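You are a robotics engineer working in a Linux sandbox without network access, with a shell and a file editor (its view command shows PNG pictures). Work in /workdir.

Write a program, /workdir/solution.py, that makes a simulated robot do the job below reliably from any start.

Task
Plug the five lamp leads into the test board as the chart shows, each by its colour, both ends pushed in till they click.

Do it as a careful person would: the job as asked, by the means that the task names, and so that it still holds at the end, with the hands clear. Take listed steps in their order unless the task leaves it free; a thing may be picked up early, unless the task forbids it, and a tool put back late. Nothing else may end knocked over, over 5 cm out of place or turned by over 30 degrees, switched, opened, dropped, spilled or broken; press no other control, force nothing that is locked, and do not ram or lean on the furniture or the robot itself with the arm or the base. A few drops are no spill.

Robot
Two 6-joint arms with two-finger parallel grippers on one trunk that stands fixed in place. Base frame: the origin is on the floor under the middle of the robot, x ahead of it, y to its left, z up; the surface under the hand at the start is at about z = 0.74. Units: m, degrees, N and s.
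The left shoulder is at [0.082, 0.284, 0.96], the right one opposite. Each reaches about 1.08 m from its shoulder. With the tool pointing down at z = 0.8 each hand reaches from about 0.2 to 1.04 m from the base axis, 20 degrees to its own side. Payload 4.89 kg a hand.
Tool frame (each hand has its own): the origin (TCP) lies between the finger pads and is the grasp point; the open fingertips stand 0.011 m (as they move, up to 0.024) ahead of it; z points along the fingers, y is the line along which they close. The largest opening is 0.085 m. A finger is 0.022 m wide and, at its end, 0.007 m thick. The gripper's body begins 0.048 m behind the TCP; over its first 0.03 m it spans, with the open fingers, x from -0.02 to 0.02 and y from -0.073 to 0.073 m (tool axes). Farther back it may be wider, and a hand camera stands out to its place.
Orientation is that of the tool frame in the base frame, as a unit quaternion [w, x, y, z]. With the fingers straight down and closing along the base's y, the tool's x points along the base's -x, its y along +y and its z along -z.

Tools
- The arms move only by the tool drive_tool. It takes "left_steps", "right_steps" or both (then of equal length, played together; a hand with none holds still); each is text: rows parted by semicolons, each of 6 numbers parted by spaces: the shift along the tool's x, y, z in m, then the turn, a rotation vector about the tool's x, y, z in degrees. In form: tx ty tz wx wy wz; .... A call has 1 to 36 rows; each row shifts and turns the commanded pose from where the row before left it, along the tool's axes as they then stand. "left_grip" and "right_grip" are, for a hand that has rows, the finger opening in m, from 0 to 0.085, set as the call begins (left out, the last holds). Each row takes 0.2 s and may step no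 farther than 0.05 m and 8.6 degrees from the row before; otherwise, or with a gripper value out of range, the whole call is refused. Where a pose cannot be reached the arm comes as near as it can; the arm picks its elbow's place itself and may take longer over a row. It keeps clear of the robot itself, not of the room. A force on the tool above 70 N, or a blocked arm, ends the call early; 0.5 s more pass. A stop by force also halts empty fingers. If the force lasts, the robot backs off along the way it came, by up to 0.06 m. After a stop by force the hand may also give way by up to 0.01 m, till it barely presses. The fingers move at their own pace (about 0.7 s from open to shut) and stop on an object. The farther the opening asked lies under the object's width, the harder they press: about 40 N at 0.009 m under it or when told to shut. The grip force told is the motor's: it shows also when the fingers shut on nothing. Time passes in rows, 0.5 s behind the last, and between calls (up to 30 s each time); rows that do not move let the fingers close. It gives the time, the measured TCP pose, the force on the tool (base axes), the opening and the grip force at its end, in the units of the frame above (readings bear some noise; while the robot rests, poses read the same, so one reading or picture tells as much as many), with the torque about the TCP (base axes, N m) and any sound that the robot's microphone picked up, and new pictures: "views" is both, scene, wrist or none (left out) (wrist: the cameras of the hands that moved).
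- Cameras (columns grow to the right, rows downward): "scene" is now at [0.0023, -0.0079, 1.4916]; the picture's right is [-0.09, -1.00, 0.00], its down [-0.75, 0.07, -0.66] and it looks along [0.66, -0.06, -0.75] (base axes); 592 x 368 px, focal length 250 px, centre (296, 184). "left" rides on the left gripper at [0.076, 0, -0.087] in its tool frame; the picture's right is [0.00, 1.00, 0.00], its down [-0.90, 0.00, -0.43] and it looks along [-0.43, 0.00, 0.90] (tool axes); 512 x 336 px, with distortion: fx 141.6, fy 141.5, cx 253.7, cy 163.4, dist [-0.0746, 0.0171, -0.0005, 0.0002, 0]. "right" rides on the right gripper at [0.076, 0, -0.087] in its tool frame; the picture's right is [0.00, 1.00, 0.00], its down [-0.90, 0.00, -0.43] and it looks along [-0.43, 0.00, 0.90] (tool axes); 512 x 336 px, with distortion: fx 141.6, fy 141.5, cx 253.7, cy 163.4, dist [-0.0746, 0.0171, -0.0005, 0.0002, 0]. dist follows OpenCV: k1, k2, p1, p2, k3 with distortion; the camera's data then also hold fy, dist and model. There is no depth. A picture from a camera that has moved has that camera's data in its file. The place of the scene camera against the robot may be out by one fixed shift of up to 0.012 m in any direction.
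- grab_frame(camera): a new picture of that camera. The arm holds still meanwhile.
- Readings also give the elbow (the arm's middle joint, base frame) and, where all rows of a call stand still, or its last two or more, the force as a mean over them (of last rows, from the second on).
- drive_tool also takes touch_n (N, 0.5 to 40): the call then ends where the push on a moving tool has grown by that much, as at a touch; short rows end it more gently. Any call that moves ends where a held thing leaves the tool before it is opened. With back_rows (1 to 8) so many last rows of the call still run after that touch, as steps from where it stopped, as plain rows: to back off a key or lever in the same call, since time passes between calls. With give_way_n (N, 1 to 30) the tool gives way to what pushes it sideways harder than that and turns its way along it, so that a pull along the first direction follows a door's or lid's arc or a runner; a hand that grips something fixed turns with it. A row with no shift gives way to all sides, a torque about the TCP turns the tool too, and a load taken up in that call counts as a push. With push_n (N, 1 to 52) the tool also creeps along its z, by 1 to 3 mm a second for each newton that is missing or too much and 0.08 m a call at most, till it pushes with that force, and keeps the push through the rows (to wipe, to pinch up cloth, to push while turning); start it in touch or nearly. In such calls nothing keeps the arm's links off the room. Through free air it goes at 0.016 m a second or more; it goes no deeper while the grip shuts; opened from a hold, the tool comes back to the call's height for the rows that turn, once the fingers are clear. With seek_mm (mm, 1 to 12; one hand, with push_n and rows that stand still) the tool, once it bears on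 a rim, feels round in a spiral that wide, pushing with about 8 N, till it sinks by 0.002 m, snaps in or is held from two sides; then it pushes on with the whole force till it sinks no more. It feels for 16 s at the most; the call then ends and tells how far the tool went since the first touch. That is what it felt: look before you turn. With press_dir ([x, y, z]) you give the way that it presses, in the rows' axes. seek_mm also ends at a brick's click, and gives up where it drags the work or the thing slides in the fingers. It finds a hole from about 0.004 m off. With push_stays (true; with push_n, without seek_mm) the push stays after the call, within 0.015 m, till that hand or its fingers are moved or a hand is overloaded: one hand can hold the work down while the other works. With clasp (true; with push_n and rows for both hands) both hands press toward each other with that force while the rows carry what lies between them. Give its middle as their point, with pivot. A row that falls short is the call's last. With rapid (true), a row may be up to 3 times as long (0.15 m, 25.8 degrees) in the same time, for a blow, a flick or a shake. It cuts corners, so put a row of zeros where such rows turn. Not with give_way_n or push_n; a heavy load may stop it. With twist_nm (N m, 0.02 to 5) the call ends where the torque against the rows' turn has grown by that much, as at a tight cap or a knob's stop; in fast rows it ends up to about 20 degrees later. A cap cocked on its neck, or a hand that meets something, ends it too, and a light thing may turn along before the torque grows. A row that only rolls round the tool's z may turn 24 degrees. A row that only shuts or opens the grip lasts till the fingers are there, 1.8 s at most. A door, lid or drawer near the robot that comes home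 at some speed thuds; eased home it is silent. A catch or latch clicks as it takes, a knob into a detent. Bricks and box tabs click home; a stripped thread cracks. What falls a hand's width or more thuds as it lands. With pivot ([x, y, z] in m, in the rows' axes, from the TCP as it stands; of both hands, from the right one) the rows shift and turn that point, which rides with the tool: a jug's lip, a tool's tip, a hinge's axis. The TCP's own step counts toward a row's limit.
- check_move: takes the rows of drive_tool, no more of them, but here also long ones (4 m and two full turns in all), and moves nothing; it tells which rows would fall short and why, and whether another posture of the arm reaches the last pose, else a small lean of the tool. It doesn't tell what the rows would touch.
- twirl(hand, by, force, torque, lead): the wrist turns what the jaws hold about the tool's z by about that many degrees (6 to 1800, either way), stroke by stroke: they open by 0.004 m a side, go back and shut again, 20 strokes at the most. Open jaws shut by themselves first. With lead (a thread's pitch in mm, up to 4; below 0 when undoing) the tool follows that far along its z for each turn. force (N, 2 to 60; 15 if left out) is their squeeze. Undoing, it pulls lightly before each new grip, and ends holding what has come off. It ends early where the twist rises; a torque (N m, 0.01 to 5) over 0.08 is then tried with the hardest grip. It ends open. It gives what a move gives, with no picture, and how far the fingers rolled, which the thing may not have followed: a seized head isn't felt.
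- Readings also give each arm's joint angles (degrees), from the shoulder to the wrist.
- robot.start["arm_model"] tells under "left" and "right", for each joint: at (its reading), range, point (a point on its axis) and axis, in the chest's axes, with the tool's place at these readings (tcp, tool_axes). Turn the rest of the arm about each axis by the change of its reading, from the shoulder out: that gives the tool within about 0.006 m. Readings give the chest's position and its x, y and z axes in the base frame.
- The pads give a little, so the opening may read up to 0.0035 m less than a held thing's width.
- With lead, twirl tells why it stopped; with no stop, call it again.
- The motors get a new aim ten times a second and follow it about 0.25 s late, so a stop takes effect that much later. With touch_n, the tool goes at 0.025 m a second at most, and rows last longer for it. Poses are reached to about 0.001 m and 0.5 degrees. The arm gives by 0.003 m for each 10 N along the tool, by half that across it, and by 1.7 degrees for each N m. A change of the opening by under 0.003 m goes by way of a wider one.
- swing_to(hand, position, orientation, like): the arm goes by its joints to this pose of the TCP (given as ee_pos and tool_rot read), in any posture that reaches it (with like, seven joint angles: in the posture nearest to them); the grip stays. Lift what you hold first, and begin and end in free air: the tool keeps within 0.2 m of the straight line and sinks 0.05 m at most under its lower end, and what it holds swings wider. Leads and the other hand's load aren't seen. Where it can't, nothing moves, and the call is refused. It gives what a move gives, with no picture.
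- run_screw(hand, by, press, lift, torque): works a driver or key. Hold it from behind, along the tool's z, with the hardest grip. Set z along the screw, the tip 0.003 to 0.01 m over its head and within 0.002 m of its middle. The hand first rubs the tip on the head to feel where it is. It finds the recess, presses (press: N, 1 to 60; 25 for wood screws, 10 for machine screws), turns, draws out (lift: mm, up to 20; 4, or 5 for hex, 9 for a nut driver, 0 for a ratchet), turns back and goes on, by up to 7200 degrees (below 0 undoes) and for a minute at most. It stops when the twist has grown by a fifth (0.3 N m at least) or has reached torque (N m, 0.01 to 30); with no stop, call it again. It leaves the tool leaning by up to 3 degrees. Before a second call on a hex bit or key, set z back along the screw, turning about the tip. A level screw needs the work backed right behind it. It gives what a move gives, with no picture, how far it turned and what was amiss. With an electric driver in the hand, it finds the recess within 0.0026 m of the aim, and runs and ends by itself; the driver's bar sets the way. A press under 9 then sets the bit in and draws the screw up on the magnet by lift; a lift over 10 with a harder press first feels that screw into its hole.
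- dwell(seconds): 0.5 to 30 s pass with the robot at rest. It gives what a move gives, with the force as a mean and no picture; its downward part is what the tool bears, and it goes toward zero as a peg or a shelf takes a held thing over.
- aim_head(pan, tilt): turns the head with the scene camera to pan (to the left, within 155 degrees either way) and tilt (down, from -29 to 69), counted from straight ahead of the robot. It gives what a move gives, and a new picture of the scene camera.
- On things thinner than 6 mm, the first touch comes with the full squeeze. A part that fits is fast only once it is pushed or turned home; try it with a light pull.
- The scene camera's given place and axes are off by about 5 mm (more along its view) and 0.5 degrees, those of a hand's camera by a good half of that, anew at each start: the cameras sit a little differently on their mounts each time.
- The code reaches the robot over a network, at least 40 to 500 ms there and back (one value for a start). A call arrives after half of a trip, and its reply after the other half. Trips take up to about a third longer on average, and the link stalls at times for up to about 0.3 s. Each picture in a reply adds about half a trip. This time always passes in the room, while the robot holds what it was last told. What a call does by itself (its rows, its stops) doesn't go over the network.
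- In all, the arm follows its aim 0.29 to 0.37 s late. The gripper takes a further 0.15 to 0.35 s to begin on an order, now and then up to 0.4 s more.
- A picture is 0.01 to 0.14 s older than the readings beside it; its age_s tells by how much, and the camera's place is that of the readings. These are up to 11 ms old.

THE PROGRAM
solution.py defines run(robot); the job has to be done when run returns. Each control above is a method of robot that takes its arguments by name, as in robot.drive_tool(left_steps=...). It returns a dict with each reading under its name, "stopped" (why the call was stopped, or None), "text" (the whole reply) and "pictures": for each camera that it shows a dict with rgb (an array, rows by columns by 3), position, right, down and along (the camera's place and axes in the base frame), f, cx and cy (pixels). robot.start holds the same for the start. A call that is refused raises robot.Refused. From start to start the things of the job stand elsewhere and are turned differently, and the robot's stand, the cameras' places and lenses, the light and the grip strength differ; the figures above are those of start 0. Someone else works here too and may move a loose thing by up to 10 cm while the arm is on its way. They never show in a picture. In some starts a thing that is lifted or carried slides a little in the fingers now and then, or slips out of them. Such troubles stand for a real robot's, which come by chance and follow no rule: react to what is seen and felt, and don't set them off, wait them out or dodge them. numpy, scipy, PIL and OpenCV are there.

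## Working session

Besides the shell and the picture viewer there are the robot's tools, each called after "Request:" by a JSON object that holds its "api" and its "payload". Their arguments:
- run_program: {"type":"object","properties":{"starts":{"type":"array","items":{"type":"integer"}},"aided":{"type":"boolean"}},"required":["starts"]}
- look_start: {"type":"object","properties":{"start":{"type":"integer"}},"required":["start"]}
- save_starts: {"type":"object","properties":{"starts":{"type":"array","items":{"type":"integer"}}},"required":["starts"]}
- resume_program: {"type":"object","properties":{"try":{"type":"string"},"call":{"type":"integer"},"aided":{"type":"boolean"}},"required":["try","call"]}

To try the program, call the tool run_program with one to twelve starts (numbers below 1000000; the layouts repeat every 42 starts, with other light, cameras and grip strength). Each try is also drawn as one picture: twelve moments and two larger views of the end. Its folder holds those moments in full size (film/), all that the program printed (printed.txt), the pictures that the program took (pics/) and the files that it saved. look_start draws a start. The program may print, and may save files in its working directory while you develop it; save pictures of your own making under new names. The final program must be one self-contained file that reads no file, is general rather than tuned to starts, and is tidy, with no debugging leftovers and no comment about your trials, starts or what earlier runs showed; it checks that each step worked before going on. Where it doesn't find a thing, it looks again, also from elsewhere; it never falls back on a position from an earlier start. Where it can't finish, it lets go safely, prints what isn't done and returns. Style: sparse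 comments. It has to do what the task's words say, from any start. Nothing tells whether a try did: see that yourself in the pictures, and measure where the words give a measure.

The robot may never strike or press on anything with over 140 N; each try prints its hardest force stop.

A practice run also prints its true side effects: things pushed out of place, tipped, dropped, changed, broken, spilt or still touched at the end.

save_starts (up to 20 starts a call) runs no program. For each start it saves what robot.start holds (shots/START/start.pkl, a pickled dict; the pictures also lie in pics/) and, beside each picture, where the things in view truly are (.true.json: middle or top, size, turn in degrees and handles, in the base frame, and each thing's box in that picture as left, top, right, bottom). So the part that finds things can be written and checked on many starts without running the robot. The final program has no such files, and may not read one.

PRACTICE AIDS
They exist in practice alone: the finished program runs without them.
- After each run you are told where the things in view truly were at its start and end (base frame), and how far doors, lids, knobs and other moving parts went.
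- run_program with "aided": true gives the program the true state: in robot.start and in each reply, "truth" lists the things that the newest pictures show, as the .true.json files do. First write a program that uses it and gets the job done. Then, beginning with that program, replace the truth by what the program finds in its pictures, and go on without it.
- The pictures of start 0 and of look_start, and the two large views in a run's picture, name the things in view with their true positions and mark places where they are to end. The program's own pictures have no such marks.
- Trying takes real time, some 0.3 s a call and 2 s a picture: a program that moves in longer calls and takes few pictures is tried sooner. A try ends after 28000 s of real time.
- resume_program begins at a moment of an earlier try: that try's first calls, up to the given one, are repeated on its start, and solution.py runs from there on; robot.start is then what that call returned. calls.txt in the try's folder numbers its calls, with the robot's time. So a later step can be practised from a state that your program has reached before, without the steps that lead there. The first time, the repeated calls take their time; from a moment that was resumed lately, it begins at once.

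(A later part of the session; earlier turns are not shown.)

```bash
cd /workdir/dev; cat parts/p6_job.py; cat rec.py dbg.py mk.sh
```

```text
# ---------------------------------------------------------------- the job

KEYS = list(itertools.product(COLOURS, ("flat", "holder")))
SURVEY_SPOTS = [(-0.09, 0.3), (0.16, 0.3), (0.16, -0.3), (-0.09, -0.3)]
SEARCH_SPOTS = SURVEY_SPOTS + [(0.0, 0.1), (0.0, -0.1), (-0.17, 0.08), (-0.17, -0.08), (0.125, 0.08), (0.125, -0.08),
                               (-0.1, 0.48), (0.15, 0.46), (-0.1, -0.5), (0.15, -0.5)]
LIKELY, SURE = 0.3, 0.42
STILL = "0 0 0 0 0 0; 0 0 0 0 0 0"


class Job:
    def __init__(self, robot):
        self.robot, self.room, self.readings = robot, Room(), dict(robot.start)
        self.arms = [Arm(robot, name, self.room, self.readings) for name in HANDS]
        self.arms[0].other, self.arms[1].other = self.arms[::-1]
        self.scene_shift = np.zeros(3)
        self.columns = {}
        self.holding = None
        self.failures = collections.Counter()

    # -------- seeing

    def scene(self):
        for arm in self.arms:
            arm.park(0.085)
        picture = self.robot.grab_frame(camera="scene")["pictures"]["scene"]
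        return View(picture, camera_pose(picture).moved(self.scene_shift))

    def look_at(self, target, distance, wanted, apart=()):
        """A picture by the arm that is at work or, failing that, by the other."""
        side = self.room.board.local(target)[1]
        for arm in sorted(self.arms, key=lambda arm: -SIDE[arm.name] * side - 0.12 * (not arm.parked)):
            if len(arm.viewpoints(target, distance + 0.04)[0]):
                arm.other.park()
                view = arm.look_at(target, distance, wanted, apart)
                if view:
                    return view
        return None

    def find_board(self):
        room = self.room
        for pan, tilt in ((None, None), (0, 45), (20, 50), (-20, 50), (0, 60)):
            if pan is not None:
                self.robot.aim_head(pan=pan, tilt=tilt)
            view = self.scene()
            rough, match = find_board(view)
            if match > 0.35:
                break
        else:
            raise Setback("the test board was not found")
        room.board = rough
        self.find_chart(view)
        views = {name: [] for name in HANDS}
        for distance in (0.18, 0.22):
            for arm in self.arms:
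                for yaw, slope in ((0, 0.0), (60, 0.6), (180, 0.6), (300, 0.6)):
                    p, R, sight, joints = arm.viewpoints(room.board.p, distance)
                    unlike = np.min([norm(R[..., 1] - view.tool.R[:, 1]) for view in views[arm.name]] + [np.full(len(p), 0.9)], 0)
                    if len(p):
                        i = np.argmax(sight @ unit(slope * heading(yaw) - UP) + 0.15 * unlike - 0.0005 * np.abs(joints - arm.joints).max(1))
                        arm.travel(Pose(p[i], R[i]), 0.085)
                        views[arm.name].append(arm.look())
                arm.park()
            board, mounts, miss = calibrate(views, {arm.name: arm.mount for arm in self.arms}, rough)
            if miss < 0.3:
                break
        else:
            raise Setback("the board's sockets could not be measured")
        room.board, room.table, self.scene_shift = board, board.p[2] - BOARD_HEIGHT, board.p - rough.p
        for arm in self.arms:
            arm.mount = mounts[arm.name]

    def find_chart(self, view):
        """Finds the chart near where it last stood, or else anywhere behind the board."""
        room = self.room
        if room.chart is not None:
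            place, match = find_chart([view], np.r_[room.chart.p[:2], azimuth(room.chart.R[:, 0])][None])
        if room.chart is None or match < 0.5:
            places = grid(np.arange(0.1, 0.33, 0.014), np.arange(-0.25, 0.251, 0.011), np.arange(-25, 26, 5))
            place, match = find_chart([view], places + np.r_[room.board.p[:2], azimuth(room.board.R[:, 0])])
        if match > 0.4:
            room.chart = chart_pose(place)
        elif room.chart is None:
            raise Setback("the chart was not found")

    def survey(self):
        view = self.scene()
        self.find_chart(view)
        self.room.ground = Ground(view, self.room.board)
        return view

    def read_chart(self):
        chart = self.room.chart
        for distance, aside in ((0.27, 0.0), (0.32, 0.4), (0.32, -0.4)):
            view = self.look_at(chart @ [0.15, 0, 0.005], distance, aside * chart.R[:, 1] - chart.R[:, 2])
            if view:
                place, match = find_chart([view], np.r_[chart.p[:2], azimuth(chart.R[:, 0])] + grid(*[np.arange(-3, 4) * s for s in (0.006, 0.006, 1.5)]))
                self.columns = match > 0.4 and read_chart(view, chart_pose(place))
                if self.columns:
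                    return
        self.columns = read_chart(self.survey(), self.room.chart)
        if not self.columns:
            raise Setback("the chart could not be read")

    def socket(self, key):
        """Where the middle of the plug is when it is pushed home."""
        return self.room.board @ [ROW[key[1]], COLUMNS[self.columns[key]], PLUG_HALF[key[1]][2]]

    def place(self, key, pose):
        room = self.room
        room.plugs[key] = pose
        if partner(key) in room.plugs:
            room.wires[key[0]] = cable_curve(pose, room.plugs[partner(key)], room.table)

    def spot(self, clues, key, centre, reach, lifts=(0.0,)):
        """The likeliest pose of the plug within reach of the centre, and each view's score."""
        seeds = plug_seeds(clues[0], key, self.room, centre, reach, lifts)
        if partner(key) in self.room.seated:
            seeds = seeds[norm(seeds[:, :3] - self.socket(partner(key))) < 0.3]
        return fit_plug(clues, key, self.room, seeds, rounds=10)

    def find_leads(self):
        best = collections.defaultdict(lambda: LIKELY)
        for u, v in SURVEY_SPOTS:
            target = self.room.board @ [u, v, 0.01 - BOARD_HEIGHT]
            view = self.look_at(target, 0.21, -UP)
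            clues = view and [Clues(view)]
            for key in KEYS if view else ():
                pose, scores = self.spot(clues, key, target, 0.24)
                if scores[0] > best[key]:
                    best[key] = scores[0]
                    self.place(key, pose)

    def measure(self, key, guess, reach, lifts=(0.0,)):
        """Looks at the plug from two sides; returns its pose and the clues, or None if it is not there."""
        across = unit(np.cross(UP, guess.R[:, 2] + 0.01 * X))
        across *= np.sign(across @ (self.room.board.p - guess.p))
        first = self.look_at(guess.p, 0.15, 0.3 * across - UP)
        if first is None:
            return None
        clues = [Clues(first)]
        pose, scores = self.spot(clues, key, guess.p, reach, lifts)
        if scores[0] < LIKELY:
            return None
        for side in (-0.55, 0.5, 0.0):
            view = self.look_at(pose.p, 0.14, side * across - 0.6 * (side == 0) * level(pose.R[:, 2]) - UP, [c.view for c in clues[-2:]])
            if view is None:
                break
            clues.append(Clues(view))
            near = [c for c in clues if norm(pose.p - c.view.pose.p) < 0.22] or clues
            ray, row = unit(pose.p - clues[0].view.pose.p), plug_row(pose)
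            seeds = [row + np.r_[s * ray, yaw, dip, 0] for s, yaw, dip in grid(np.arange(-0.06, 0.031, 0.003), (0, 180), (0, -25, 25))]
            seeds = np.r_[seeds, plug_seeds(clues[-1], key, self.room, pose.p, 0.03)]
            pose, scores = fit_plug(near, key, self.room, seeds)
            if len(near) > 1 and np.sort(scores)[-2] > LIKELY and np.sort(scores)[-2:].mean() > SURE:
                return pose, near
        return None

    def locate(self, key):
        """Finds the plug, looking farther afield if need be; returns the other cables that lie round it."""
        room = self.room
        guesses = [room.plugs[key]] if key in room.plugs else []
        found = guesses and self.measure(key, guesses[0], 0.2)
        if not found:
            near = room.plugs.get(key) or room.plugs.get(partner(key)) or room.board
            spots = [room.board @ [u, v, 0.01 - BOARD_HEIGHT * (abs(u) > BOARD_HALF[0] or abs(v) > BOARD_HALF[1])] for u, v in SEARCH_SPOTS]
            if partner(key) in room.seated:
                spots = [spot for spot in spots if norm(spot - self.socket(partner(key))) < 0.38]
            for spot in sorted(spots, key=lambda spot: norm(spot - near.p)):
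                view = self.look_at(spot, 0.2, -UP)
                pose, scores = self.spot([Clues(view)], key, spot, 0.2, (0.0, 0.04)) if view else (None, [0])
                found = scores[0] > LIKELY and self.measure(key, pose, 0.05, (0.0, 0.04))
                if found:
                    break
            else:
                raise Setback(f"the {key[0]} lead's {key[1]} plug was not found")
        pose, clues = found
        self.place(key, pose)
        for other in set(KEYS) - room.seated - {key}:
            there, scores = self.spot(clues, other, pose.p, 0.09)
            if scores.mean() > SURE:
                self.place(other, there)
            elif other in room.plugs and norm(room.plugs[other].p - pose.p) < 0.02:
                del room.plugs[other]
        if partner(key) not in room.seated:
            other = room.plugs.get(partner(key))
            if other is None or not 0.2 < norm(other.p - pose.p) < 0.32:
                self.place(partner(key), lying(pose.p - 0.29 * unit(level(pose.R[:, 2])), azimuth(-pose.R[:, 2]), room.table))
        return stray_cables(clues, key, pose, room)

    def fit_in_view(self, arm, key, expected, spread, loose=1.0):
        """How the plug is shifted and turned from where it is expected, by the hand's own camera, and the match."""
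        clues = Clues(arm.look())
        tool = arm.pose.R

        def poses(x):
            return expected.p + x[:, :3] @ tool.T, turn(tool[:, 1], x[:, 3]) @ expected.R

        def score(x):
            return clues.score(key, *poses(x)) - 0.02 * norm(x * (spread > 0) / (spread + 1e-9)) / loose

        seeds = np.r_[np.zeros((1, 4)), np.random.default_rng(0).normal(size=(1500, 4)) * spread]
        x, match = climb(score, seeds, 0.4 * spread, 10, climbers=8, tries=160)
        p, R = poses(x[None])
        return Pose(p[0], R[0]), match

    # -------- handling

    def take(self, plan):
        arm, key, grasp, room = plan.arm, plan.key, plan.grasp, self.room
        plug = room.plugs[key]
        at = plug @ grasp.taken
        arm.other.park()
        arm.travel(at.moved(0.045 * UP), grasp.opening)
        seen, match = self.fit_in_view(arm, key, plug, np.array([0.003, 0.003, 0.003, 4.0]))
        sight = unit(plug.p - (arm.pose @ arm.mount).p)
        TRACE("hover", key, match, plug.local(seen.p))
        if match < 0.22 or norm(np.cross(seen.p - plug.p, sight)) > 0.003:
            raise Setback(f"the {key[0]} {key[1]} plug is not where it was")
        arm.approach(at, 0.016 * UP, touch_n=12)
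        arm.go([], grip=0.0, rest=5)
        TRACE("gap", arm.gap, grasp.width)
        if abs(arm.gap - grasp.width) > 0.003:
            raise Setback(f"the grip on the {key[0]} {key[1]} plug is {arm.gap * 1000:.0f} mm wide")
        self.holding = plan
        arm.go([at.moved(0.045 * UP)], step=0.012)

    def check_hold(self, plan):
        if abs(plan.arm.gap - plan.grasp.width) > 0.004:
            self.holding = None
            raise Setback(f"the {plan.key[0]} {plan.key[1]} plug slipped out of the fingers")

    def carry(self, plan):
        arm, key, room = plan.arm, plan.key, self.room
        tied = partner(key) in room.seated
        for leg in plan.legs:
            try:
                arm.go(leg, step=0.025, spin=7, **({"touch_n": 9} if tied else {}))
            finally:
                room.plugs[key] = arm.pose @ plan.grasp.held.inv()
            self.check_hold(plan)
        if not tied:
            room.plugs[partner(key)] = lying(plan.end.p + (TRAIL if plan.seat else 0.29) * heading(plan.trail), plan.trail, room.table)

    def let_go(self, arm, opening):
        arm.go([], grip=opening, rest=4)
        self.holding = None
        along = arm.aim.R[:, 2]
        ways = [[arm.aim.moved(shift)] for shift in (-0.06 * along, -0.05 * along + 0.02 * UP, -0.05 * level(along) + 0.03 * UP, 0.05 * UP)]
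        inside = [key for key, pose in self.room.plugs.items() if norm(pose.p - arm.aim.p) < 0.03]
        arm.go(next((way for way in ways if arm.passable(arm.aim, way, opening, 0.0, inside)), ways[-1]), step=0.015)

    def push_home(self, plan):
        arm, key, grasp, seat = plan.arm, plan.key, plan.grasp, plan.seat
        for seek in (5, 9):
            expected = arm.pose @ grasp.held.inv()
            seen, match = self.fit_in_view(arm, key, expected, np.array([0.0025, 0, 0.0025, 7.0]), 0.7)
            TRACE("in hand", key, match, expected.local(seen.p), expected.gap(seen)[1])
            held = seen.inv() @ arm.pose if match > 0.25 else grasp.held
            end = seat @ held
            _, space, clear = arm.check(*stack([end]), grasp.width, [key])
            if space[0] < 1 or clear[0] < -0.001:
                raise Setback(f"the {key[0]} {key[1]} plug has slid too far in the fingers")
            arm.approach(end.moved((NOSE[key[1]] + 0.004) * UP), 0.01 * UP, touch_n=12)
            self.check_hold(plan)
            down = [float(v) for v in end.R.T @ -UP]
            reply = arm.call(STILL, push_n=20, seek_mm=seek, press_dir=down)
            clicked, off = "heard" in reply and "snap" in reply["heard"], arm.pose.p - end.p
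            TRACE("push", reply.get("heard"), off, reply["stopped"])
            if not clicked and off[2] < 0.005:
                reply = arm.call(STILL, push_n=35, seek_mm=1, press_dir=down)
                clicked = "snap" in (reply.get("heard") or "")
                TRACE("push again", reply.get("heard"), arm.pose.p - end.p, reply["stopped"])
            if clicked:
                self.room.seated.add(key)
                self.place(key, seat)
                return self.let_go(arm, grasp.width + 0.012)
            self.check_hold(plan)
            arm.go([arm.aim.moved(0.02 * UP), plan.end.moved(0.04 * UP)], step=0.008, rest=2)
        raise Setback(f"the {key[0]} {key[1]} plug did not click in")

    def lay_down(self, plan):
        plan.arm.drive([plan.end], step=0.008, touch_n=5)
        self.place(plan.key, plan.arm.pose @ plan.grasp.held.inv())
        self.let_go(plan.arm, plan.grasp.width + 0.016)

    def advance(self, colour):
        """Plugs in one more end of the lead or, if none can be taken so, lays the lead out better."""
        self.survey()
        toll = lambda arm, grasp: 3 * arm.parked + 6 * self.failures[colour, arm.name, grasp.slant, grasp.camera]
        for key in [key for key in KEYS if key[0] == colour and key not in self.room.seated]:
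            strays = self.locate(key)
            plan = None
            if key[1] == "flat" or partner(key) in self.room.seated:
                plan = plan_seating(self.arms, key, self.socket(key), strays, toll)
            plan = plan or plan_moving(self.arms, key, strays, toll)
            if plan:
                break
        else:
            raise Setback(f"no way to take the {colour} lead")
        TRACE("plan", plan)
        try:
            self.take(plan)
            self.carry(plan)
            self.push_home(plan) if plan.seat else self.lay_down(plan)
        except Setback:
            self.failures[colour, plan.arm.name, plan.grasp.slant, plan.grasp.camera] += 1
            raise

    def free_hands(self):
        """Lays down what is held and draws the hands back."""
        plan = self.holding
        if plan and abs(plan.arm.gap - plan.grasp.width) < 0.004:
            arm = plan.arm
            self.room.plugs[plan.key] = arm.pose @ plan.grasp.held.inv()
            laying = first_workable(plan.key, layings(arm, plan.key, plan.grasp, 0.0), arm.aim.moved(-0.03 * UP))
            try:
                if laying:
                    self.carry(laying)
                    self.lay_down(laying)
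            except Setback as setback:
                print(f"While laying the lead down, {setback}.")
            if self.holding:
                arm.drive([arm.aim.moved(UP * (self.room.table + 0.03 - arm.aim.p[2]))], step=0.01, touch_n=5)
        for arm in self.arms:
            if arm.aim.p[2] < self.room.table + 0.13 or arm.gap < 0.026:
                self.let_go(arm, max(arm.gap, min(arm.gap + 0.012, 0.04), 0.02))
        self.holding = None

    def inspect(self):
        """Looks at every plug in its socket; any that is not home counts as loose again."""
        room = self.room
        views = []
        for wanted in ((0.7, 0, -1), (0, 0.7, -1), (0, -0.7, -1), (-0.25, 0, -1)):
            view = self.look_at(room.board.p + 0.02 * UP, 0.2, room.board.R @ wanted)
            views += [Clues(view)] if view else []
        for key in sorted(room.seated):
            seat = room.plugs[key]
            shifts = grid((-0.001, 0, 0.001), (-0.001, 0, 0.001), np.arange(-0.002, 0.0121, 0.001))
            scores = np.array([c.score(key, seat.p + shifts, np.tile(seat.R, (len(shifts), 1, 1))) for c in views])
            scores = np.sort(scores, 0)[-2:].mean(0)
            TRACE("inspect", key, scores.max(), shifts[scores.argmax()])
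            if scores.max() < 0.15 or shifts[scores.argmax(), 2] > 0.0035:
                print(f"The {key[0]} {key[1]} plug is not home.")
                room.seated.discard(key)

    def next_colour(self):
        """Half-plugged leads come first, then those that have farthest to go across the board."""
        room = self.room

        def rank(colour):
            keys = [(colour, kind) for kind in PLUG_HALF]
            loose = [room.board.local(room.plugs[key].p)[1] for key in keys if key in room.plugs and key not in room.seated]
            inward = np.sign(sum(loose)) * sum(COLUMNS[self.columns[key]] for key in keys)
            return self.failures[colour] // 3, -sum(key in room.seated for key in keys), inward

        return min({colour for colour, _ in set(KEYS) - room.seated}, key=rank, default=None)

    def work(self):
        self.find_board()
        self.survey()
        self.read_chart()
        self.find_leads()
        for _ in range(45):
            colour = self.next_colour()
            try:
                if colour:
                    self.advance(colour)
                else:
                    self.inspect()
                    if len(self.room.seated) == len(KEYS):
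                        return
            except Setback as setback:
                print(f"Setback: {setback}.")
                self.failures[colour] += 1
                self.free_hands()


def run(robot):
    job = Job(robot)
    try:
        job.work()
    except Setback as setback:
        print(f"Giving up: {setback}.")
    try:
        job.free_hands()
        for arm in job.arms:
            arm.park()
    except Setback as setback:
        print(f"The hands could not be drawn back: {setback}.")
    missing = [f"{colour} {kind} plug" for colour, kind in KEYS if (colour, kind) not in job.room.seated]
    print("Not plugged in: " + ", ".join(missing) + "." if missing else "All five leads are plugged in.")
import pickle, time as _time
class Rec:
    """dev only: logs replies"""
    def __init__(s,robot):
        s._r=robot; s.start=robot.start; s.Refused=robot.Refused; s._last=dict(robot.start); s._n=0; s.tag=''; s.truth={t['name']:t for t in robot.start.get('truth') or []}
        pickle.dump({k:v for k,v in robot.start.items() if k!='pictures'},open('start.pkl','wb'))
    def __getattr__(s,name):
        f=getattr(s._r,name)
        def call(**kw):
            r=f(**kw); s._n+=1
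            s._last.update({k:v for k,v in r.items() if k!='pictures'})
            if r.get('truth'): s.truth.update({t['name']:t for t in r['truth']})
            for c,p in (r.get('pictures') or {}).items():
                pickle.dump(dict(pic=p,last=dict(s._last),truth=r.get('truth'),cam=c,tag=s.tag),open('v%03d_%s.pkl'%(s._n,c),'wb'))
            with open('log.txt','a') as o:
                h='left' if 'left_steps' in kw else 'right' if 'right_steps' in kw else None
                o.write('%d %s %s '%(s._n,s.tag,name)+str({k:v for k,v in kw.items() if not k.endswith('steps')}))
                if h: o.write(' %s rows %d t %s %s F %s gap %s/%s J %s %s %s'%(h,kw[h+'_steps'].count(';')+1,r['t'],r[h+'_ee_pos'],r[h+'_force'],r[h+'_finger_gap'],r[h+'_grip_force'],r[h+'_joint angles'],r['stopped'] or '',r.get('heard','')))
                o.write('\n')
            return r
        return call
np.set_printoptions(precision=4,suppress=True,linewidth=200)
_run=run; _J=[None]; _t0=_time.time()
def TRACE(*a):
    j=_J[0]; r=j.robot
    if a[0]=='plan':
        p=a[1]; g=p.grasp; P=j.room.plugs[p.key]; B=j.room.board
        t=r.truth.get(p.key[0]+{'holder':' holder plug','flat':' banded flat plug'}[p.key[1]])
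        e=(P.local(np.array(t['centre']))-[0,0,NOSE[p.key[1]]/2])*1000 if t else np.zeros(3)
        r.tag='%s_%s'%p.key
        a=('PLAN',*p.key,'at',(P.p-B.p).round(3),plug_row(P)[3:].round(),'err',e.round(1),p.arm.name,'roll',g.roll,'slant',g.slant,'cam',g.camera,'c%.0f'%g.cost,'lean %.0f'%azimuth(-p.end.R[:,2]),'trail',p.trail,'SEAT' if p.seat else 'MOVE %s'%(p.end.p-B.p).round(2))
    a=[round(float(x),3) if isinstance(x,(float,np.floating)) else x[29:70] if isinstance(x,str) and x.startswith('stopped in') else x for x in a]
    print('[%d %.0f %.0f]'%(r._n,r._last['t'],_time.time()-_t0),*a,flush=True)
def _wrap(name,tag):
    f=getattr(Job,name)
    def g(self,*a,**k):
        old=self.robot.tag; self.robot.tag=tag(*a) if callable(tag) else tag
        try: return f(self,*a,**k)
        finally: self.robot.tag=old
    setattr(Job,name,g)
_wrap('find_board','cal'); _wrap('scene','scene'); _wrap('read_chart','chart'); _wrap('find_leads','survey'); _wrap('inspect','inspect'); _wrap('locate',lambda k:'locate_%s_%s'%k)
_init=Job.__init__
def _i(self,robot): _init(self,robot); _J[0]=self
Job.__init__=_i
_fp=fit_plug
def fit_plug(clues,key,room,seeds,**k):
    P,s=_fp(clues,key,room,seeds,**k)
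    if P is not None: open('fits.txt','a').write('%d %s %s n%d %s %s %s\n'%(_J[0].robot._n,_J[0].robot.tag,key,len(seeds),(P.p-room.board.p).round(4),plug_row(P)[3:].round(),s.round(2)))
    return P,s
_adv=Job.advance
def _a(self,c):
    r=self.room
    pickle.dump(dict(n=self.robot._n,board=(r.board.p,r.board.R),chart=(r.chart.p,r.chart.R),table=r.table,plugs={k:(v.p,v.R) for k,v in r.plugs.items()},seated=r.seated,wires=r.wires,columns=self.columns,shift=self.scene_shift,mounts=[(a.mount.p,a.mount.R) for a in self.arms]),open('state%03d.pkl'%self.robot._n,'wb'))
    return _adv(self,c)
Job.advance=_a
def run(robot):
    _run(Rec(robot)); print('real %.0f cpu %.0f'%(_time.time()-_t0,_time.process_time()))
cd /workdir/dev; cat parts/p*.py rec.py dbg.py > ../solution.py; python -c "import ast;ast.parse(open('/workdir/solution.py').read())"
```

Request:
{"api": "run_program", "payload": {"starts": [20], "aided": true}}

```text
start 20: the program crashed; ended at 2654 s after 950 calls; force stops 0; side effects: none; picture: runs/013_start20/film.png
truly, at the start (base frame, m): red lamp lead middle [0.73, -0.307, 0.744]; red holder plug middle [0.875, -0.35, 0.75], turned -107.0 degrees; red banded flat plug middle [0.587, -0.264, 0.747], turned -107.0 degrees; yellow lamp lead middle [0.668, 0.284, 0.744]; yellow holder plug middle [0.819, 0.287, 0.75], turned -89.0 degrees; yellow banded flat plug middle [0.518, 0.281, 0.747], turned -89.0 degrees; green lamp lead middle [0.733, 0.42, 0.744]; green holder plug middle [0.884, 0.431, 0.75], turned -86.0 degrees; green banded flat plug middle [0.583, 0.409, 0.747], turned -86.0 degrees; blue lamp lead middle [0.671, -0.242, 0.744]; blue holder plug middle [0.821, -0.23, 0.75], turned -86.0 degrees; blue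 banded flat plug middle [0.521, -0.253, 0.747], turned -86.0 degrees; black lamp lead middle [0.784, 0.35, 0.744]; black holder plug middle [0.935, 0.35, 0.75], turned -90.0 degrees; black banded flat plug middle [0.634, 0.349, 0.747], turned -90.0 degrees; dust boot middle [0.72, 0.67, 0.755], turned -90.0 degrees
truly, at the end (base frame, m): red lamp lead middle [0.702, 0.093, 0.83]; red holder plug middle [0.74, 0.14, 0.787], turned 61.0 degrees; red banded flat plug middle [0.636, 0.02, 0.787], turned -90.0 degrees; yellow lamp lead middle [0.71, 0.139, 0.819]; yellow banded flat plug middle [0.636, 0.14, 0.787], turned -90.0 degrees; green lamp lead middle [0.704, 0.054, 0.851]; green holder plug middle [0.74, 0.02, 0.786], turned -50.0 degrees; green banded flat plug middle [0.636, 0.08, 0.787], turned -90.0 degrees; blue lamp lead middle [0.692, -0.061, 0.865]; blue holder plug middle [0.74, -0.04, 0.786], turned -89.0 degrees; blue banded flat plug middle [0.636, -0.1, 0.787], turned -89.0 degrees; black lamp lead middle [0.697, -0.068, 0.858]; black holder plug middle [0.74, -0.101, 0.787], turned -99.0 degrees; black banded flat plug middle [0.636, -0.04, 0.787], turned -90.0 degrees; taped boot carton middle [1.05, -0.44, 0.805], turned -86.0 degrees; coiled holder lead middle [0.62, -0.6, 0.749], turned -60.0 degrees
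truly, parts that move: brown mailer left front ear turns from 90 (shut) to 0 (open) degrees: -0 at the start, -0 to -0 on the way, -0 at the end
5 [-0.001  0.    -0.001]
[865 2356 3399] inspect ('yellow', 'flat') 0.322 [0.001 0.    0.   ]
[865 2356 3399] inspect ('yellow', 'holder') 0.524 [0.    0.    0.001]
[885 2424 3486] PLAN green flat at [0.023 0.043 0.017] [-134.  -32. -263.] err [63.4 18.1 18. ] left roll 270 slant 90 cam 1 c8 lean 10 trail 10.0 MOVE [-0.15 -0.04 -0.01]
[887 2432 3496] hover ('green', 'flat') 0.206 [0.0008 0.0079 0.0103]
Setback: the green flat plug is not where it was.
Setback: the green lead's flat plug was not found.
Traceback (most recent call last):
  File "solution.py", line 1487, in work
    self.advance(colour)
    ~~~~~~~~~~~~^^^^^^^^
  File "solution.py", line 1565, in _a
    return _adv(self,c)
  File "solution.py", line 1411, in advance
    strays = self.locate(key)
  File "solution.py", line 1549, in g
    try: return f(self,*a,**k)
                ~^^^^^^^^^^^^^
  File "solution.py", line 1295, in locate
    raise Setback(f"the {key[0]} lead's {key[1]} plug was not found")
<run_path>.Setback: the green lead's flat plug was not found

During handling of the above exception, another exception occurred:

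Traceback (most recent call last):
  File "solution.py", line 1568, in run
    _run(Rec(robot)); print('real %.0f cpu %.0f'%(_time.time()-_t0,_time.process_time()))
    ~~~~^^^^^^^^^^^^
  File "solution.py", line 1501, in run
    job.work()
    ~~~~~~~~^^
  File "solution.py", line 1495, in work
    self.free_hands()
    ~~~~~~~~~~~~~~~^^
  File "solution.py", line 1446, in free_hands
    self.let_go(arm, max(arm.gap, min(arm.gap + 0.012, 0.04), 0.02))
    ~~~~~~~~~~~^^^^^^^^^^^^^^^^^^^^^^^^^^^^^^^^^^^^^^^^^^^^^^^^^^^^^
  File "solution.py", line 1365, in let_go
    arm.go([], grip=opening, rest=4)
    ~~~~~~^^^^^^^^^^^^^^^^^^^^^^^^^^
  File "solution.py", line 842, in go
    stopped = self.drive(poses, **options)["stopped"]
              ~~~~~~~~~~^^^^^^^^^^^^^^^^^^
  File "solution.py", line 825, in drive
    reply = self.robot.drive_tool(**options)
  File "solution.py", line 1521, in call
    r=f(**kw); s._n+=1
Refused: 0.0851 is not a number from 0 to 0.085
```

```bash
cd /workdir/runs/013_start20; head -150 printed.txt | cut -c1-230
```

```text
[39 124 148] PLAN black flat at [-0.041  0.329 -0.033] [180.   0.  -0.] err [-0.1 -0.2 -0.6] left roll 0 slant 35 cam 1 c0 lean -180 trail -110.0 SEAT
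[41 136 157] hover ('black', 'flat') 0.637 [-0.0003  0.0001  0.0005]
[44 143 163] gap 0.022 0.022
Setback: the left arm was stopped: stopped in row 12 (left hand): the held thing left the tool; the commanded pose is now the measured one.
[56 177 213] PLAN black flat at [ 0.005  0.332 -0.033] [-179.    0. -360.] err [-0.1  1.  -0.5] left roll 0 slant 40 cam 1 c0 lean -180 trail -110.0 SEAT
[58 190 227] hover ('black', 'flat') 0.661 [-0.0007  0.0006  0.0005]
[61 197 236] gap 0.022 0.022
[70 225 310] in hand ('black', 'flat') 0.297 [-0.0004  0.     -0.0004] 1.835
[73 234 330] push snap [-0.0011  0.0004 -0.002 ]  it sank and bears again, or is held from
[81 251 361] PLAN black holder at [-0.086 -0.253 -0.028] [-132.   12.   -0.] err [ 0.5 -0.2 -0.6] right roll 15 slant 50 cam 1 c6 lean -60 trail None SEAT
[83 263 373] hover ('black', 'holder') 0.54 [-0.0009 -0.0009  0.0002]
[86 270 381] gap 0.02 0.019
[92 289 425] in hand ('black', 'holder') 0.428 [0.0008 0.0002 0.0006] 0.783
[95 298 439] push snap [ 0.0007 -0.0008 -0.0006] : it sank and bears again, or is held fro
[103 318 466] PLAN red flat at [-0.057 -0.252 -0.033] [ 133.    1. -360.] err [-0.5  0.1 -0.5] right roll 0 slant 60 cam 1 c6 lean -20 trail 340.244 MOVE [-0.09 -0.36 -0.  ]
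[105 329 476] hover ('red', 'flat') 0.735 [-0.0007  0.0005 -0.0001]
[108 336 481] gap 0.022 0.022
[124 374 529] PLAN red flat at [-0.1   -0.357 -0.03 ] [148.  15.  -0.] err [ 0.1  0.4 -0.6] right roll 0 slant 75 cam 1 c0 lean -20 trail 340.244 MOVE [-0.05 -0.32 -0.01]
[126 383 534] hover ('red', 'flat') 0.701 [-0.002   0.0003 -0.0011]
[129 391 539] gap 0.022 0.022
[145 428 584] PLAN red flat at [-0.059 -0.32  -0.031] [ 160.   12. -360.] err [ 0.5 -0.1 -0.8] right roll 0 slant 75 cam 1 c0 lean -20 trail 340.244 MOVE [-0.05 -0.4  -0.01]
[147 439 590] hover ('red', 'flat') 0.707 [-0.0009 -0.     -0.0006]
[150 446 595] gap 0.022 0.022
[166 484 638] PLAN red flat at [-0.058 -0.4   -0.03 ] [161.  15.  -0.] err [ 0.3 -0.4 -0.6] right roll 0 slant 75 cam 1 c0 lean -20 trail 340.244 MOVE [-0.05 -0.48 -0.01]
[168 493 643] hover ('red', 'flat') 0.693 [-0.0012 -0.0003 -0.0004]
[171 500 647] gap 0.022 0.022
[187 537 692] PLAN red flat at [-0.059 -0.48  -0.031] [ 158.   13. -360.] err [ 0.4 -0.5 -1. ] right roll 0 slant 75 cam 1 c0 lean 0 trail 360.244 MOVE [-0.09 -0.44 -0.01]
[189 547 699] hover ('red', 'flat') 0.686 [-0.0025  0.0001 -0.0009]
[192 555 705] gap 0.022 0.022
[208 593 775] PLAN red flat at [-0.101 -0.44  -0.03 ] [-179.   13.   -0.] err [ 0.3  0.3 -1.2] right roll 0 slant 75 cam 1 c0 lean -20 trail 340.244 MOVE [-0.13 -0.48 -0.01]
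[210 601 783] hover ('red', 'flat') 0.682 [-0.0011  0.0003 -0.0006]
[213 608 790] gap 0.022 0.022
[229 646 863] PLAN red flat at [-0.139 -0.48  -0.03 ] [ 161.   14. -360.] err [ 0.2 -0.6 -0.9] right roll 0 slant 75 cam 1 c0 lean 0 trail 360.244 MOVE [-0.09 -0.44 -0.01]
[231 656 872] hover ('red', 'flat') 0.684 [-0.0025 -0.0002 -0.0011]
[234 664 879] gap 0.022 0.022
[250 703 946] PLAN red flat at [-0.1  -0.44 -0.03] [-179.   14.   -0.] err [ 0.  -0.5 -1.5] right roll 0 slant 75 cam 1 c0 lean -20 trail 340.244 MOVE [-0.13 -0.48 -0.01]
[252 712 954] hover ('red', 'flat') 0.692 [-0.001  -0.0002 -0.0005]
[255 720 960] gap 0.022 0.022
[271 757 1028] PLAN red flat at [-0.141 -0.481 -0.03 ] [ 163.   14. -360.] err [ 0.3  0.2 -0.8] right roll 0 slant 75 cam 1 c0 lean 0 trail 360.244 MOVE [-0.09 -0.44 -0.01]
[273 765 1036] hover ('red', 'flat') 0.71 [-0.0022  0.0005 -0.0016]
[276 773 1043] gap 0.022 0.022
[292 811 1111] PLAN red flat at [-0.102 -0.44  -0.03 ] [-179.   14. -360.] err [ 0.3  0.6 -0.7] right roll 0 slant 75 cam 1 c0 lean -20 trail 340.244 MOVE [-0.13 -0.48 -0.01]
[294 820 1116] hover ('red', 'flat') 0.679 [-0.0013  0.0002 -0.0009]
[297 827 1121] gap 0.022 0.022
[313 864 1167] PLAN red flat at [-0.142 -0.481 -0.03 ] [162.  14.  -0.] err [ 0.1  0.1 -1.3] right roll 0 slant 75 cam 1 c0 lean 0 trail 360.244 MOVE [-0.09 -0.44 -0.01]
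[315 873 1172] hover ('red', 'flat') 0.675 [-0.0019  0.0005 -0.0011]
[318 881 1177] gap 0.022 0.022
[334 920 1233] PLAN red flat at [-0.105 -0.44  -0.03 ] [ 177.   14. -360.] err [ 0.2  0.3 -1.3] right roll 0 slant 75 cam 1 c0 lean -20 trail 340.244 MOVE [-0.13 -0.48 -0.01]
[336 928 1238] hover ('red', 'flat') 0.693 [-0.0018  0.0005 -0.0012]
[339 935 1243] gap 0.022 0.022
Setback: the right arm was stopped: fell short.
[356 974 1294] PLAN red flat at [-0.142 -0.48  -0.03 ] [ 162.   17. -360.] err [-0.  -0.3 -0.8] right roll 0 slant 75 cam 1 c0 lean 0 trail 360.244 MOVE [-0.09 -0.44 -0.01]
[358 983 1300] hover ('red', 'flat') 0.725 [-0.0026  0.0002 -0.0015]
[361 990 1305] gap 0.022 0.022
[377 1028 1356] PLAN red flat at [-0.098 -0.441 -0.03 ] [-179.   13. -360.] err [ 0.3 -0.1 -1. ] right roll 0 slant 75 cam 1 c0 lean -20 trail 340.244 MOVE [-0.13 -0.48 -0.01]
[379 1037 1362] hover ('red', 'flat') 0.676 [-0.0025  0.0003 -0.0017]
[382 1044 1367] gap 0.022 0.022
[398 1081 1416] PLAN red flat at [-0.139 -0.48  -0.031] [160.  13.  -0.] err [ 0.2 -0.2 -1.4] right roll 0 slant 75 cam 1 c0 lean 0 trail 360.244 MOVE [-0.09 -0.44 -0.01]
[400 1090 1424] hover ('red', 'flat') 0.701 [-0.001  -0.     -0.0007]
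[403 1098 1431] gap 0.022 0.022
[419 1136 1501] PLAN red flat at [-0.1  -0.44 -0.03] [-180.   14. -360.] err [ 0.2 -0.2 -0.8] right roll 0 slant 75 cam 1 c0 lean -20 trail 340.244 MOVE [-0.13 -0.48 -0.01]
[421 1144 1508] hover ('red', 'flat') 0.677 [-0.0029 -0.0001 -0.0011]
[424 1152 1514] gap 0.022 0.022
[440 1188 1579] PLAN red flat at [-0.138 -0.48  -0.03 ] [ 160.   14. -360.] err [ 0.1 -0.1 -1.1] right roll 0 slant 75 cam 1 c0 lean 0 trail 360.244 MOVE [-0.09 -0.44 -0.01]
[442 1197 1588] hover ('red', 'flat') 0.7 [-0.0019  0.0001 -0.001 ]
[445 1204 1595] gap 0.022 0.022
[461 1243 1667] PLAN red flat at [-0.098 -0.44  -0.03 ] [-178.   16. -360.] err [ 0.2 -0.4 -0.5] right roll 0 slant 75 cam 1 c0 lean -20 trail 340.244 MOVE [-0.13 -0.48 -0.01]
[463 1251 1674] hover ('red', 'flat') 0.683 [-0.0037  0.     -0.0012]
[466 1259 1682] gap 0.022 0.022
[482 1295 1750] PLAN red flat at [-0.141 -0.48  -0.03 ] [ 159.   14. -360.] err [ 0.3 -0.3 -0.7] right roll 0 slant 75 cam 1 c0 lean 0 trail 360.244 MOVE [-0.09 -0.44 -0.01]
[484 1304 1758] hover ('red', 'flat') 0.69 [-0.0037  0.0002 -0.0011]
[487 1312 1765] gap 0.022 0.022
[503 1350 1837] PLAN red flat at [-0.101 -0.44  -0.03 ] [-180.   14.   -0.] err [ 0.3  0.1 -0.7] right roll 0 slant 75 cam 1 c0 lean -20 trail 340.244 MOVE [-0.13 -0.48 -0.01]
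[505 1358 1845] hover ('red', 'flat') 0.676 [-0.0003 -0.     -0.0006]
[508 1366 1852] gap 0.022 0.022
[524 1402 1919] PLAN red flat at [-0.141 -0.479 -0.03 ] [ 161.   14. -360.] err [ 0.2 -0.1 -1.2] right roll 0 slant 75 cam 1 c0 lean 0 trail 360.244 MOVE [-0.09 -0.44 -0.01]
[526 1412 1927] hover ('red', 'flat') 0.697 [-0.0021 -0.0004 -0.0013]
[529 1419 1934] gap 0.022 0.022
[545 1458 2001] PLAN red flat at [-0.102 -0.439 -0.03 ] [-179.   13.   -0.] err [ 0.2  0.  -1.3] right roll 0 slant 75 cam 1 c0 lean -20 trail 340.244 MOVE [-0.13 -0.48 -0.01]
[547 1466 2008] hover ('red', 'flat') 0.67 [-0.0008 -0.0001 -0.0005]
[550 1473 2016] gap 0.022 0.022
[566 1510 2087] PLAN red flat at [-0.142 -0.48  -0.03 ] [161.  15.  -0.] err [ 0.1 -0.6 -0.7] right roll 0 slant 75 cam 1 c0 lean 0 trail 360.244 MOVE [-0.09 -0.44 -0.01]
[568 1519 2095] hover ('red', 'flat') 0.677 [-0.003   0.0003 -0.0012]
[571 1526 2103] gap 0.022 0.022
[587 1565 2173] PLAN red flat at [-0.102 -0.439 -0.03 ] [-180.   15. -360.] err [ 0.1  0.3 -1.1] right roll 0 slant 75 cam 1 c0 lean -20 trail 340.244 MOVE [-0.13 -0.48 -0.01]
[589 1573 2181] hover ('red', 'flat') 0.672 [ 0.0009 -0.0004 -0.0006]
[592 1581 2188] gap 0.022 0.022
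[608 1618 2259] PLAN red flat at [-0.143 -0.478 -0.027] [ 158.    9. -272.] err [-1.1  3.3 -2.2] right roll 270 slant 75 cam 1 c4 lean 0 trail 360.244 MOVE [-0.09 -0.44 -0.01]
[610 1626 2268] hover ('red', 'flat') 0.547 [-0.0019  0.0026  0.0009]
[613 1634 2275] gap 0.022 0.015
Setback: the grip on the red flat plug is 22 mm wide.
[621 1650 2299] PLAN red flat at [-0.143 -0.478 -0.03 ] [ 159.   17. -360.] err [-0.3 -0.7 -1.5] right roll 0 slant 60 cam 1 c0 lean 0 trail 360.244 MOVE [-0.09 -0.44 -0.01]
[623 1658 2306] hover ('red', 'flat') 0.729 [-0.     -0.     -0.0009]
[626 1666 2312] gap 0.022 0.022
Setback: the right arm was stopped: fell short.
[643 1707 2375] PLAN green flat at [-0.092  0.389 -0.033] [-176.    0.   -0.] err [-0.1  0.  -0.5] left roll 0 slant 35 cam 1 c0 lean -180 trail 90.0 SEAT
[645 1715 2383] hover ('green', 'flat') 0.68 [-0.0004  0.0003  0.0001]
[648 1722 2391] gap 0.022 0.022
[656 1744 2436] in hand ('green', 'flat') 0.341 [-0.0023 -0.     -0.0037] 0.886
Setback: the green flat plug has slid too far in the fingers.
[673 1790 2510] PLAN green flat at [-0.061  0.319 -0.03 ] [ 175.   18. -360.] err [-0.2 -0.1 -0.8] left roll 0 slant 30 cam 1 c0 lean -180 trail 90.0 SEAT
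[675 1799 2520] hover ('green', 'flat') 0.655 [-0.0001  0.0004 -0.0005]
[678 1806 2527] gap 0.022 0.022
[686 1827 2569] in hand ('green', 'flat') 0.339 [0.0007 0.     0.0013] 4.077
[689 1835 2583] push snap [-0.0004  0.0001 -0.0003]  it sank and bears again, or is held from
[697 1852 2604] PLAN green holder at [-0.015  0.26  -0.027] [112.  16.   0.] err [ 0.5 -0.2 -0.6] left roll 0 slant 40 cam -1 c3 lean 60 trail None SEAT
[699 1862 2611] hover ('green', 'holder') 0.528 [-0.0004  0.0001  0.0025]
[702 1869 2638] gap 0.021 0.019
[708 1890 2681] in hand ('green', 'holder') 0.429 [ 0.0006 -0.      0.0002] 1.02
[711 1899 2698] push snap [ 0.0009  0.0008 -0.0005]  it sank and bears again, or is held from
[719 1918 2723] PLAN blue flat at [-0.153 -0.27  -0.033] [-165.    2. -360.] err [-0.4 -0.8 -0.5] right roll 0 slant 35 cam 1 c0 lean -180 trail -90.0 SEAT
[721 1926 2731] hover ('blue', 'flat') 0.678 [-0.0002  0.0004  0.0008]
[724 1933 2738] gap 0.022 0.022
[732 1954 2786] in hand ('blue', 'flat') 0.391 [-0.0002  0.      0.0005] 2.012
[735 1963 2801] push snap [ 0.0002  0.0002 -0.0014] : it sank and bears again, or is held fro
[743 1979 2818] PLAN blue holder at [-0.006 -0.297 -0.029] [-123.   11.   -0.] err [ 0.6 -0.6 -0.2] right roll 0 slant 40 cam -1 c3 lean -45 trail None SEAT
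[745 1987 2823] hover ('blue', 'holder') 0.603 [-0.0002 -0.0006  0.0015]
[748 1994 2828] gap 0.019 0.019
[754 2020 2863] in hand ('blue', 'holder') 0.376 [-0.0001 -0.     -0.0003] 0.401
[757 2028 2876] push snap [ 0.0006 -0.0002 -0.0007] : it sank and bears again, or is held fro
[765 2048 2897] PLAN yellow flat at [-0.163  0.243 -0.033] [-177.    0. -360.] err [-0.2 -0.  -0.4] left roll 0 slant 35 cam 1 c0 lean -180 trail 90.0 SEAT
[767 2054 2901] hover ('yellow', 'flat') 0.715 [0.     0.     0.0001]
[770 2061 2906] gap 0.022 0.022
[778 2082 2937] in hand ('yellow', 'flat') 0.315 [ 0.0001 -0.      0.0001] 0.315
[781 2090 2947] push snap [-0.0004  0.0002 -0.001 ]  it sank and bears again, or is held from
[789 2106 2962] PLAN yellow holder at [ 0.026  0.307 -0.027] [107.   6.   0.] err [-1.9  0.8 -0.5] left roll 0 slant 35 cam 1 c0 lean 45 trail None SEAT
[791 2114 2967] hover ('yellow', 'holder') 0.722 [-0.0013  0.0007 -0.0001]
[794 2121 2973] gap 0.019 0.019
[804 2172 3082] in hand ('yellow', 'holder') 0.679 [-0.0007  0.     -0.002 ] 0.21
[807 2182 3101] push snap [0.0024 0.0016 0.0006]  it sank and bears again, or is held from
[815 2202 3123] PLAN red flat at [-0.102 -0.446 -0.03 ] [-179.   16.   -0.] err [ 0.1 -0.3 -0.7] right roll 0 slant 35 cam 1 c0 lean -180 trail -110.0 SEAT
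[817 2207 3127] hover ('red', 'flat') 0.685 [-0.0003  0.0009  0.0006]
[820 2214 3132] gap 0.022 0.022
[828 2236 3167] in hand ('red', 'flat') 0.365 [-0.0005 -0.     -0.0007] 8.08
[831 2245 3180] push snap [0.0008 0.0008 0.0001] : it sank and bears again, or is held fro
[839 2265 3200] PLAN red holder at [-0.083 -0.191 -0.022] [-122.   34.   -0.] err [ 0.8  0.1 -0.2] right roll 0 slant 45 cam 1 c0 lean 150 trail None SEAT
[841 2272 3206] hover ('red', 'holder') 0.74 [ 0.0006 -0.0002  0.0002]
[844 2279 3213] gap 0.02 0.019
[852 2321 3319] in hand ('red', 'holder') 0.694 [-0.0001  0.      0.0003] 2.799
[855 2333 3361] push snap [-0.0003  0.0007 -0.0002] : it sank and bears again, or is held fro
[865 2356 3399] inspect ('black', 'flat') 0.428 [ 0.     0.    -0.001]
[865 2356 3399] inspect ('black', 'holder') 0.586 [-0.001  0.    -0.002]
[865 2356 3399] inspect ('blue', 'flat') 0.087 [ 0.     0.    -0.002]
The blue flat plug is not home.
[865 2356 3399] inspect ('blue', 'holder') 0.526 [ 0.001  0.    -0.002]
[865 2356 3399] inspect ('green', 'flat') 0.107 [ 0.    -0.001  0.001]
The green flat plug is not home.
[865 2356 3399] inspect ('green', 'holder') 0.512 [-0.001  0.     0.002]
[865 2356 3399] inspect ('red', 'flat') 0.28 [ 0.001  0.001 -0.001]
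[865 2356 3399] inspect ('red', 'holder') 0.415 [-0.001  0.    -0.001]
```

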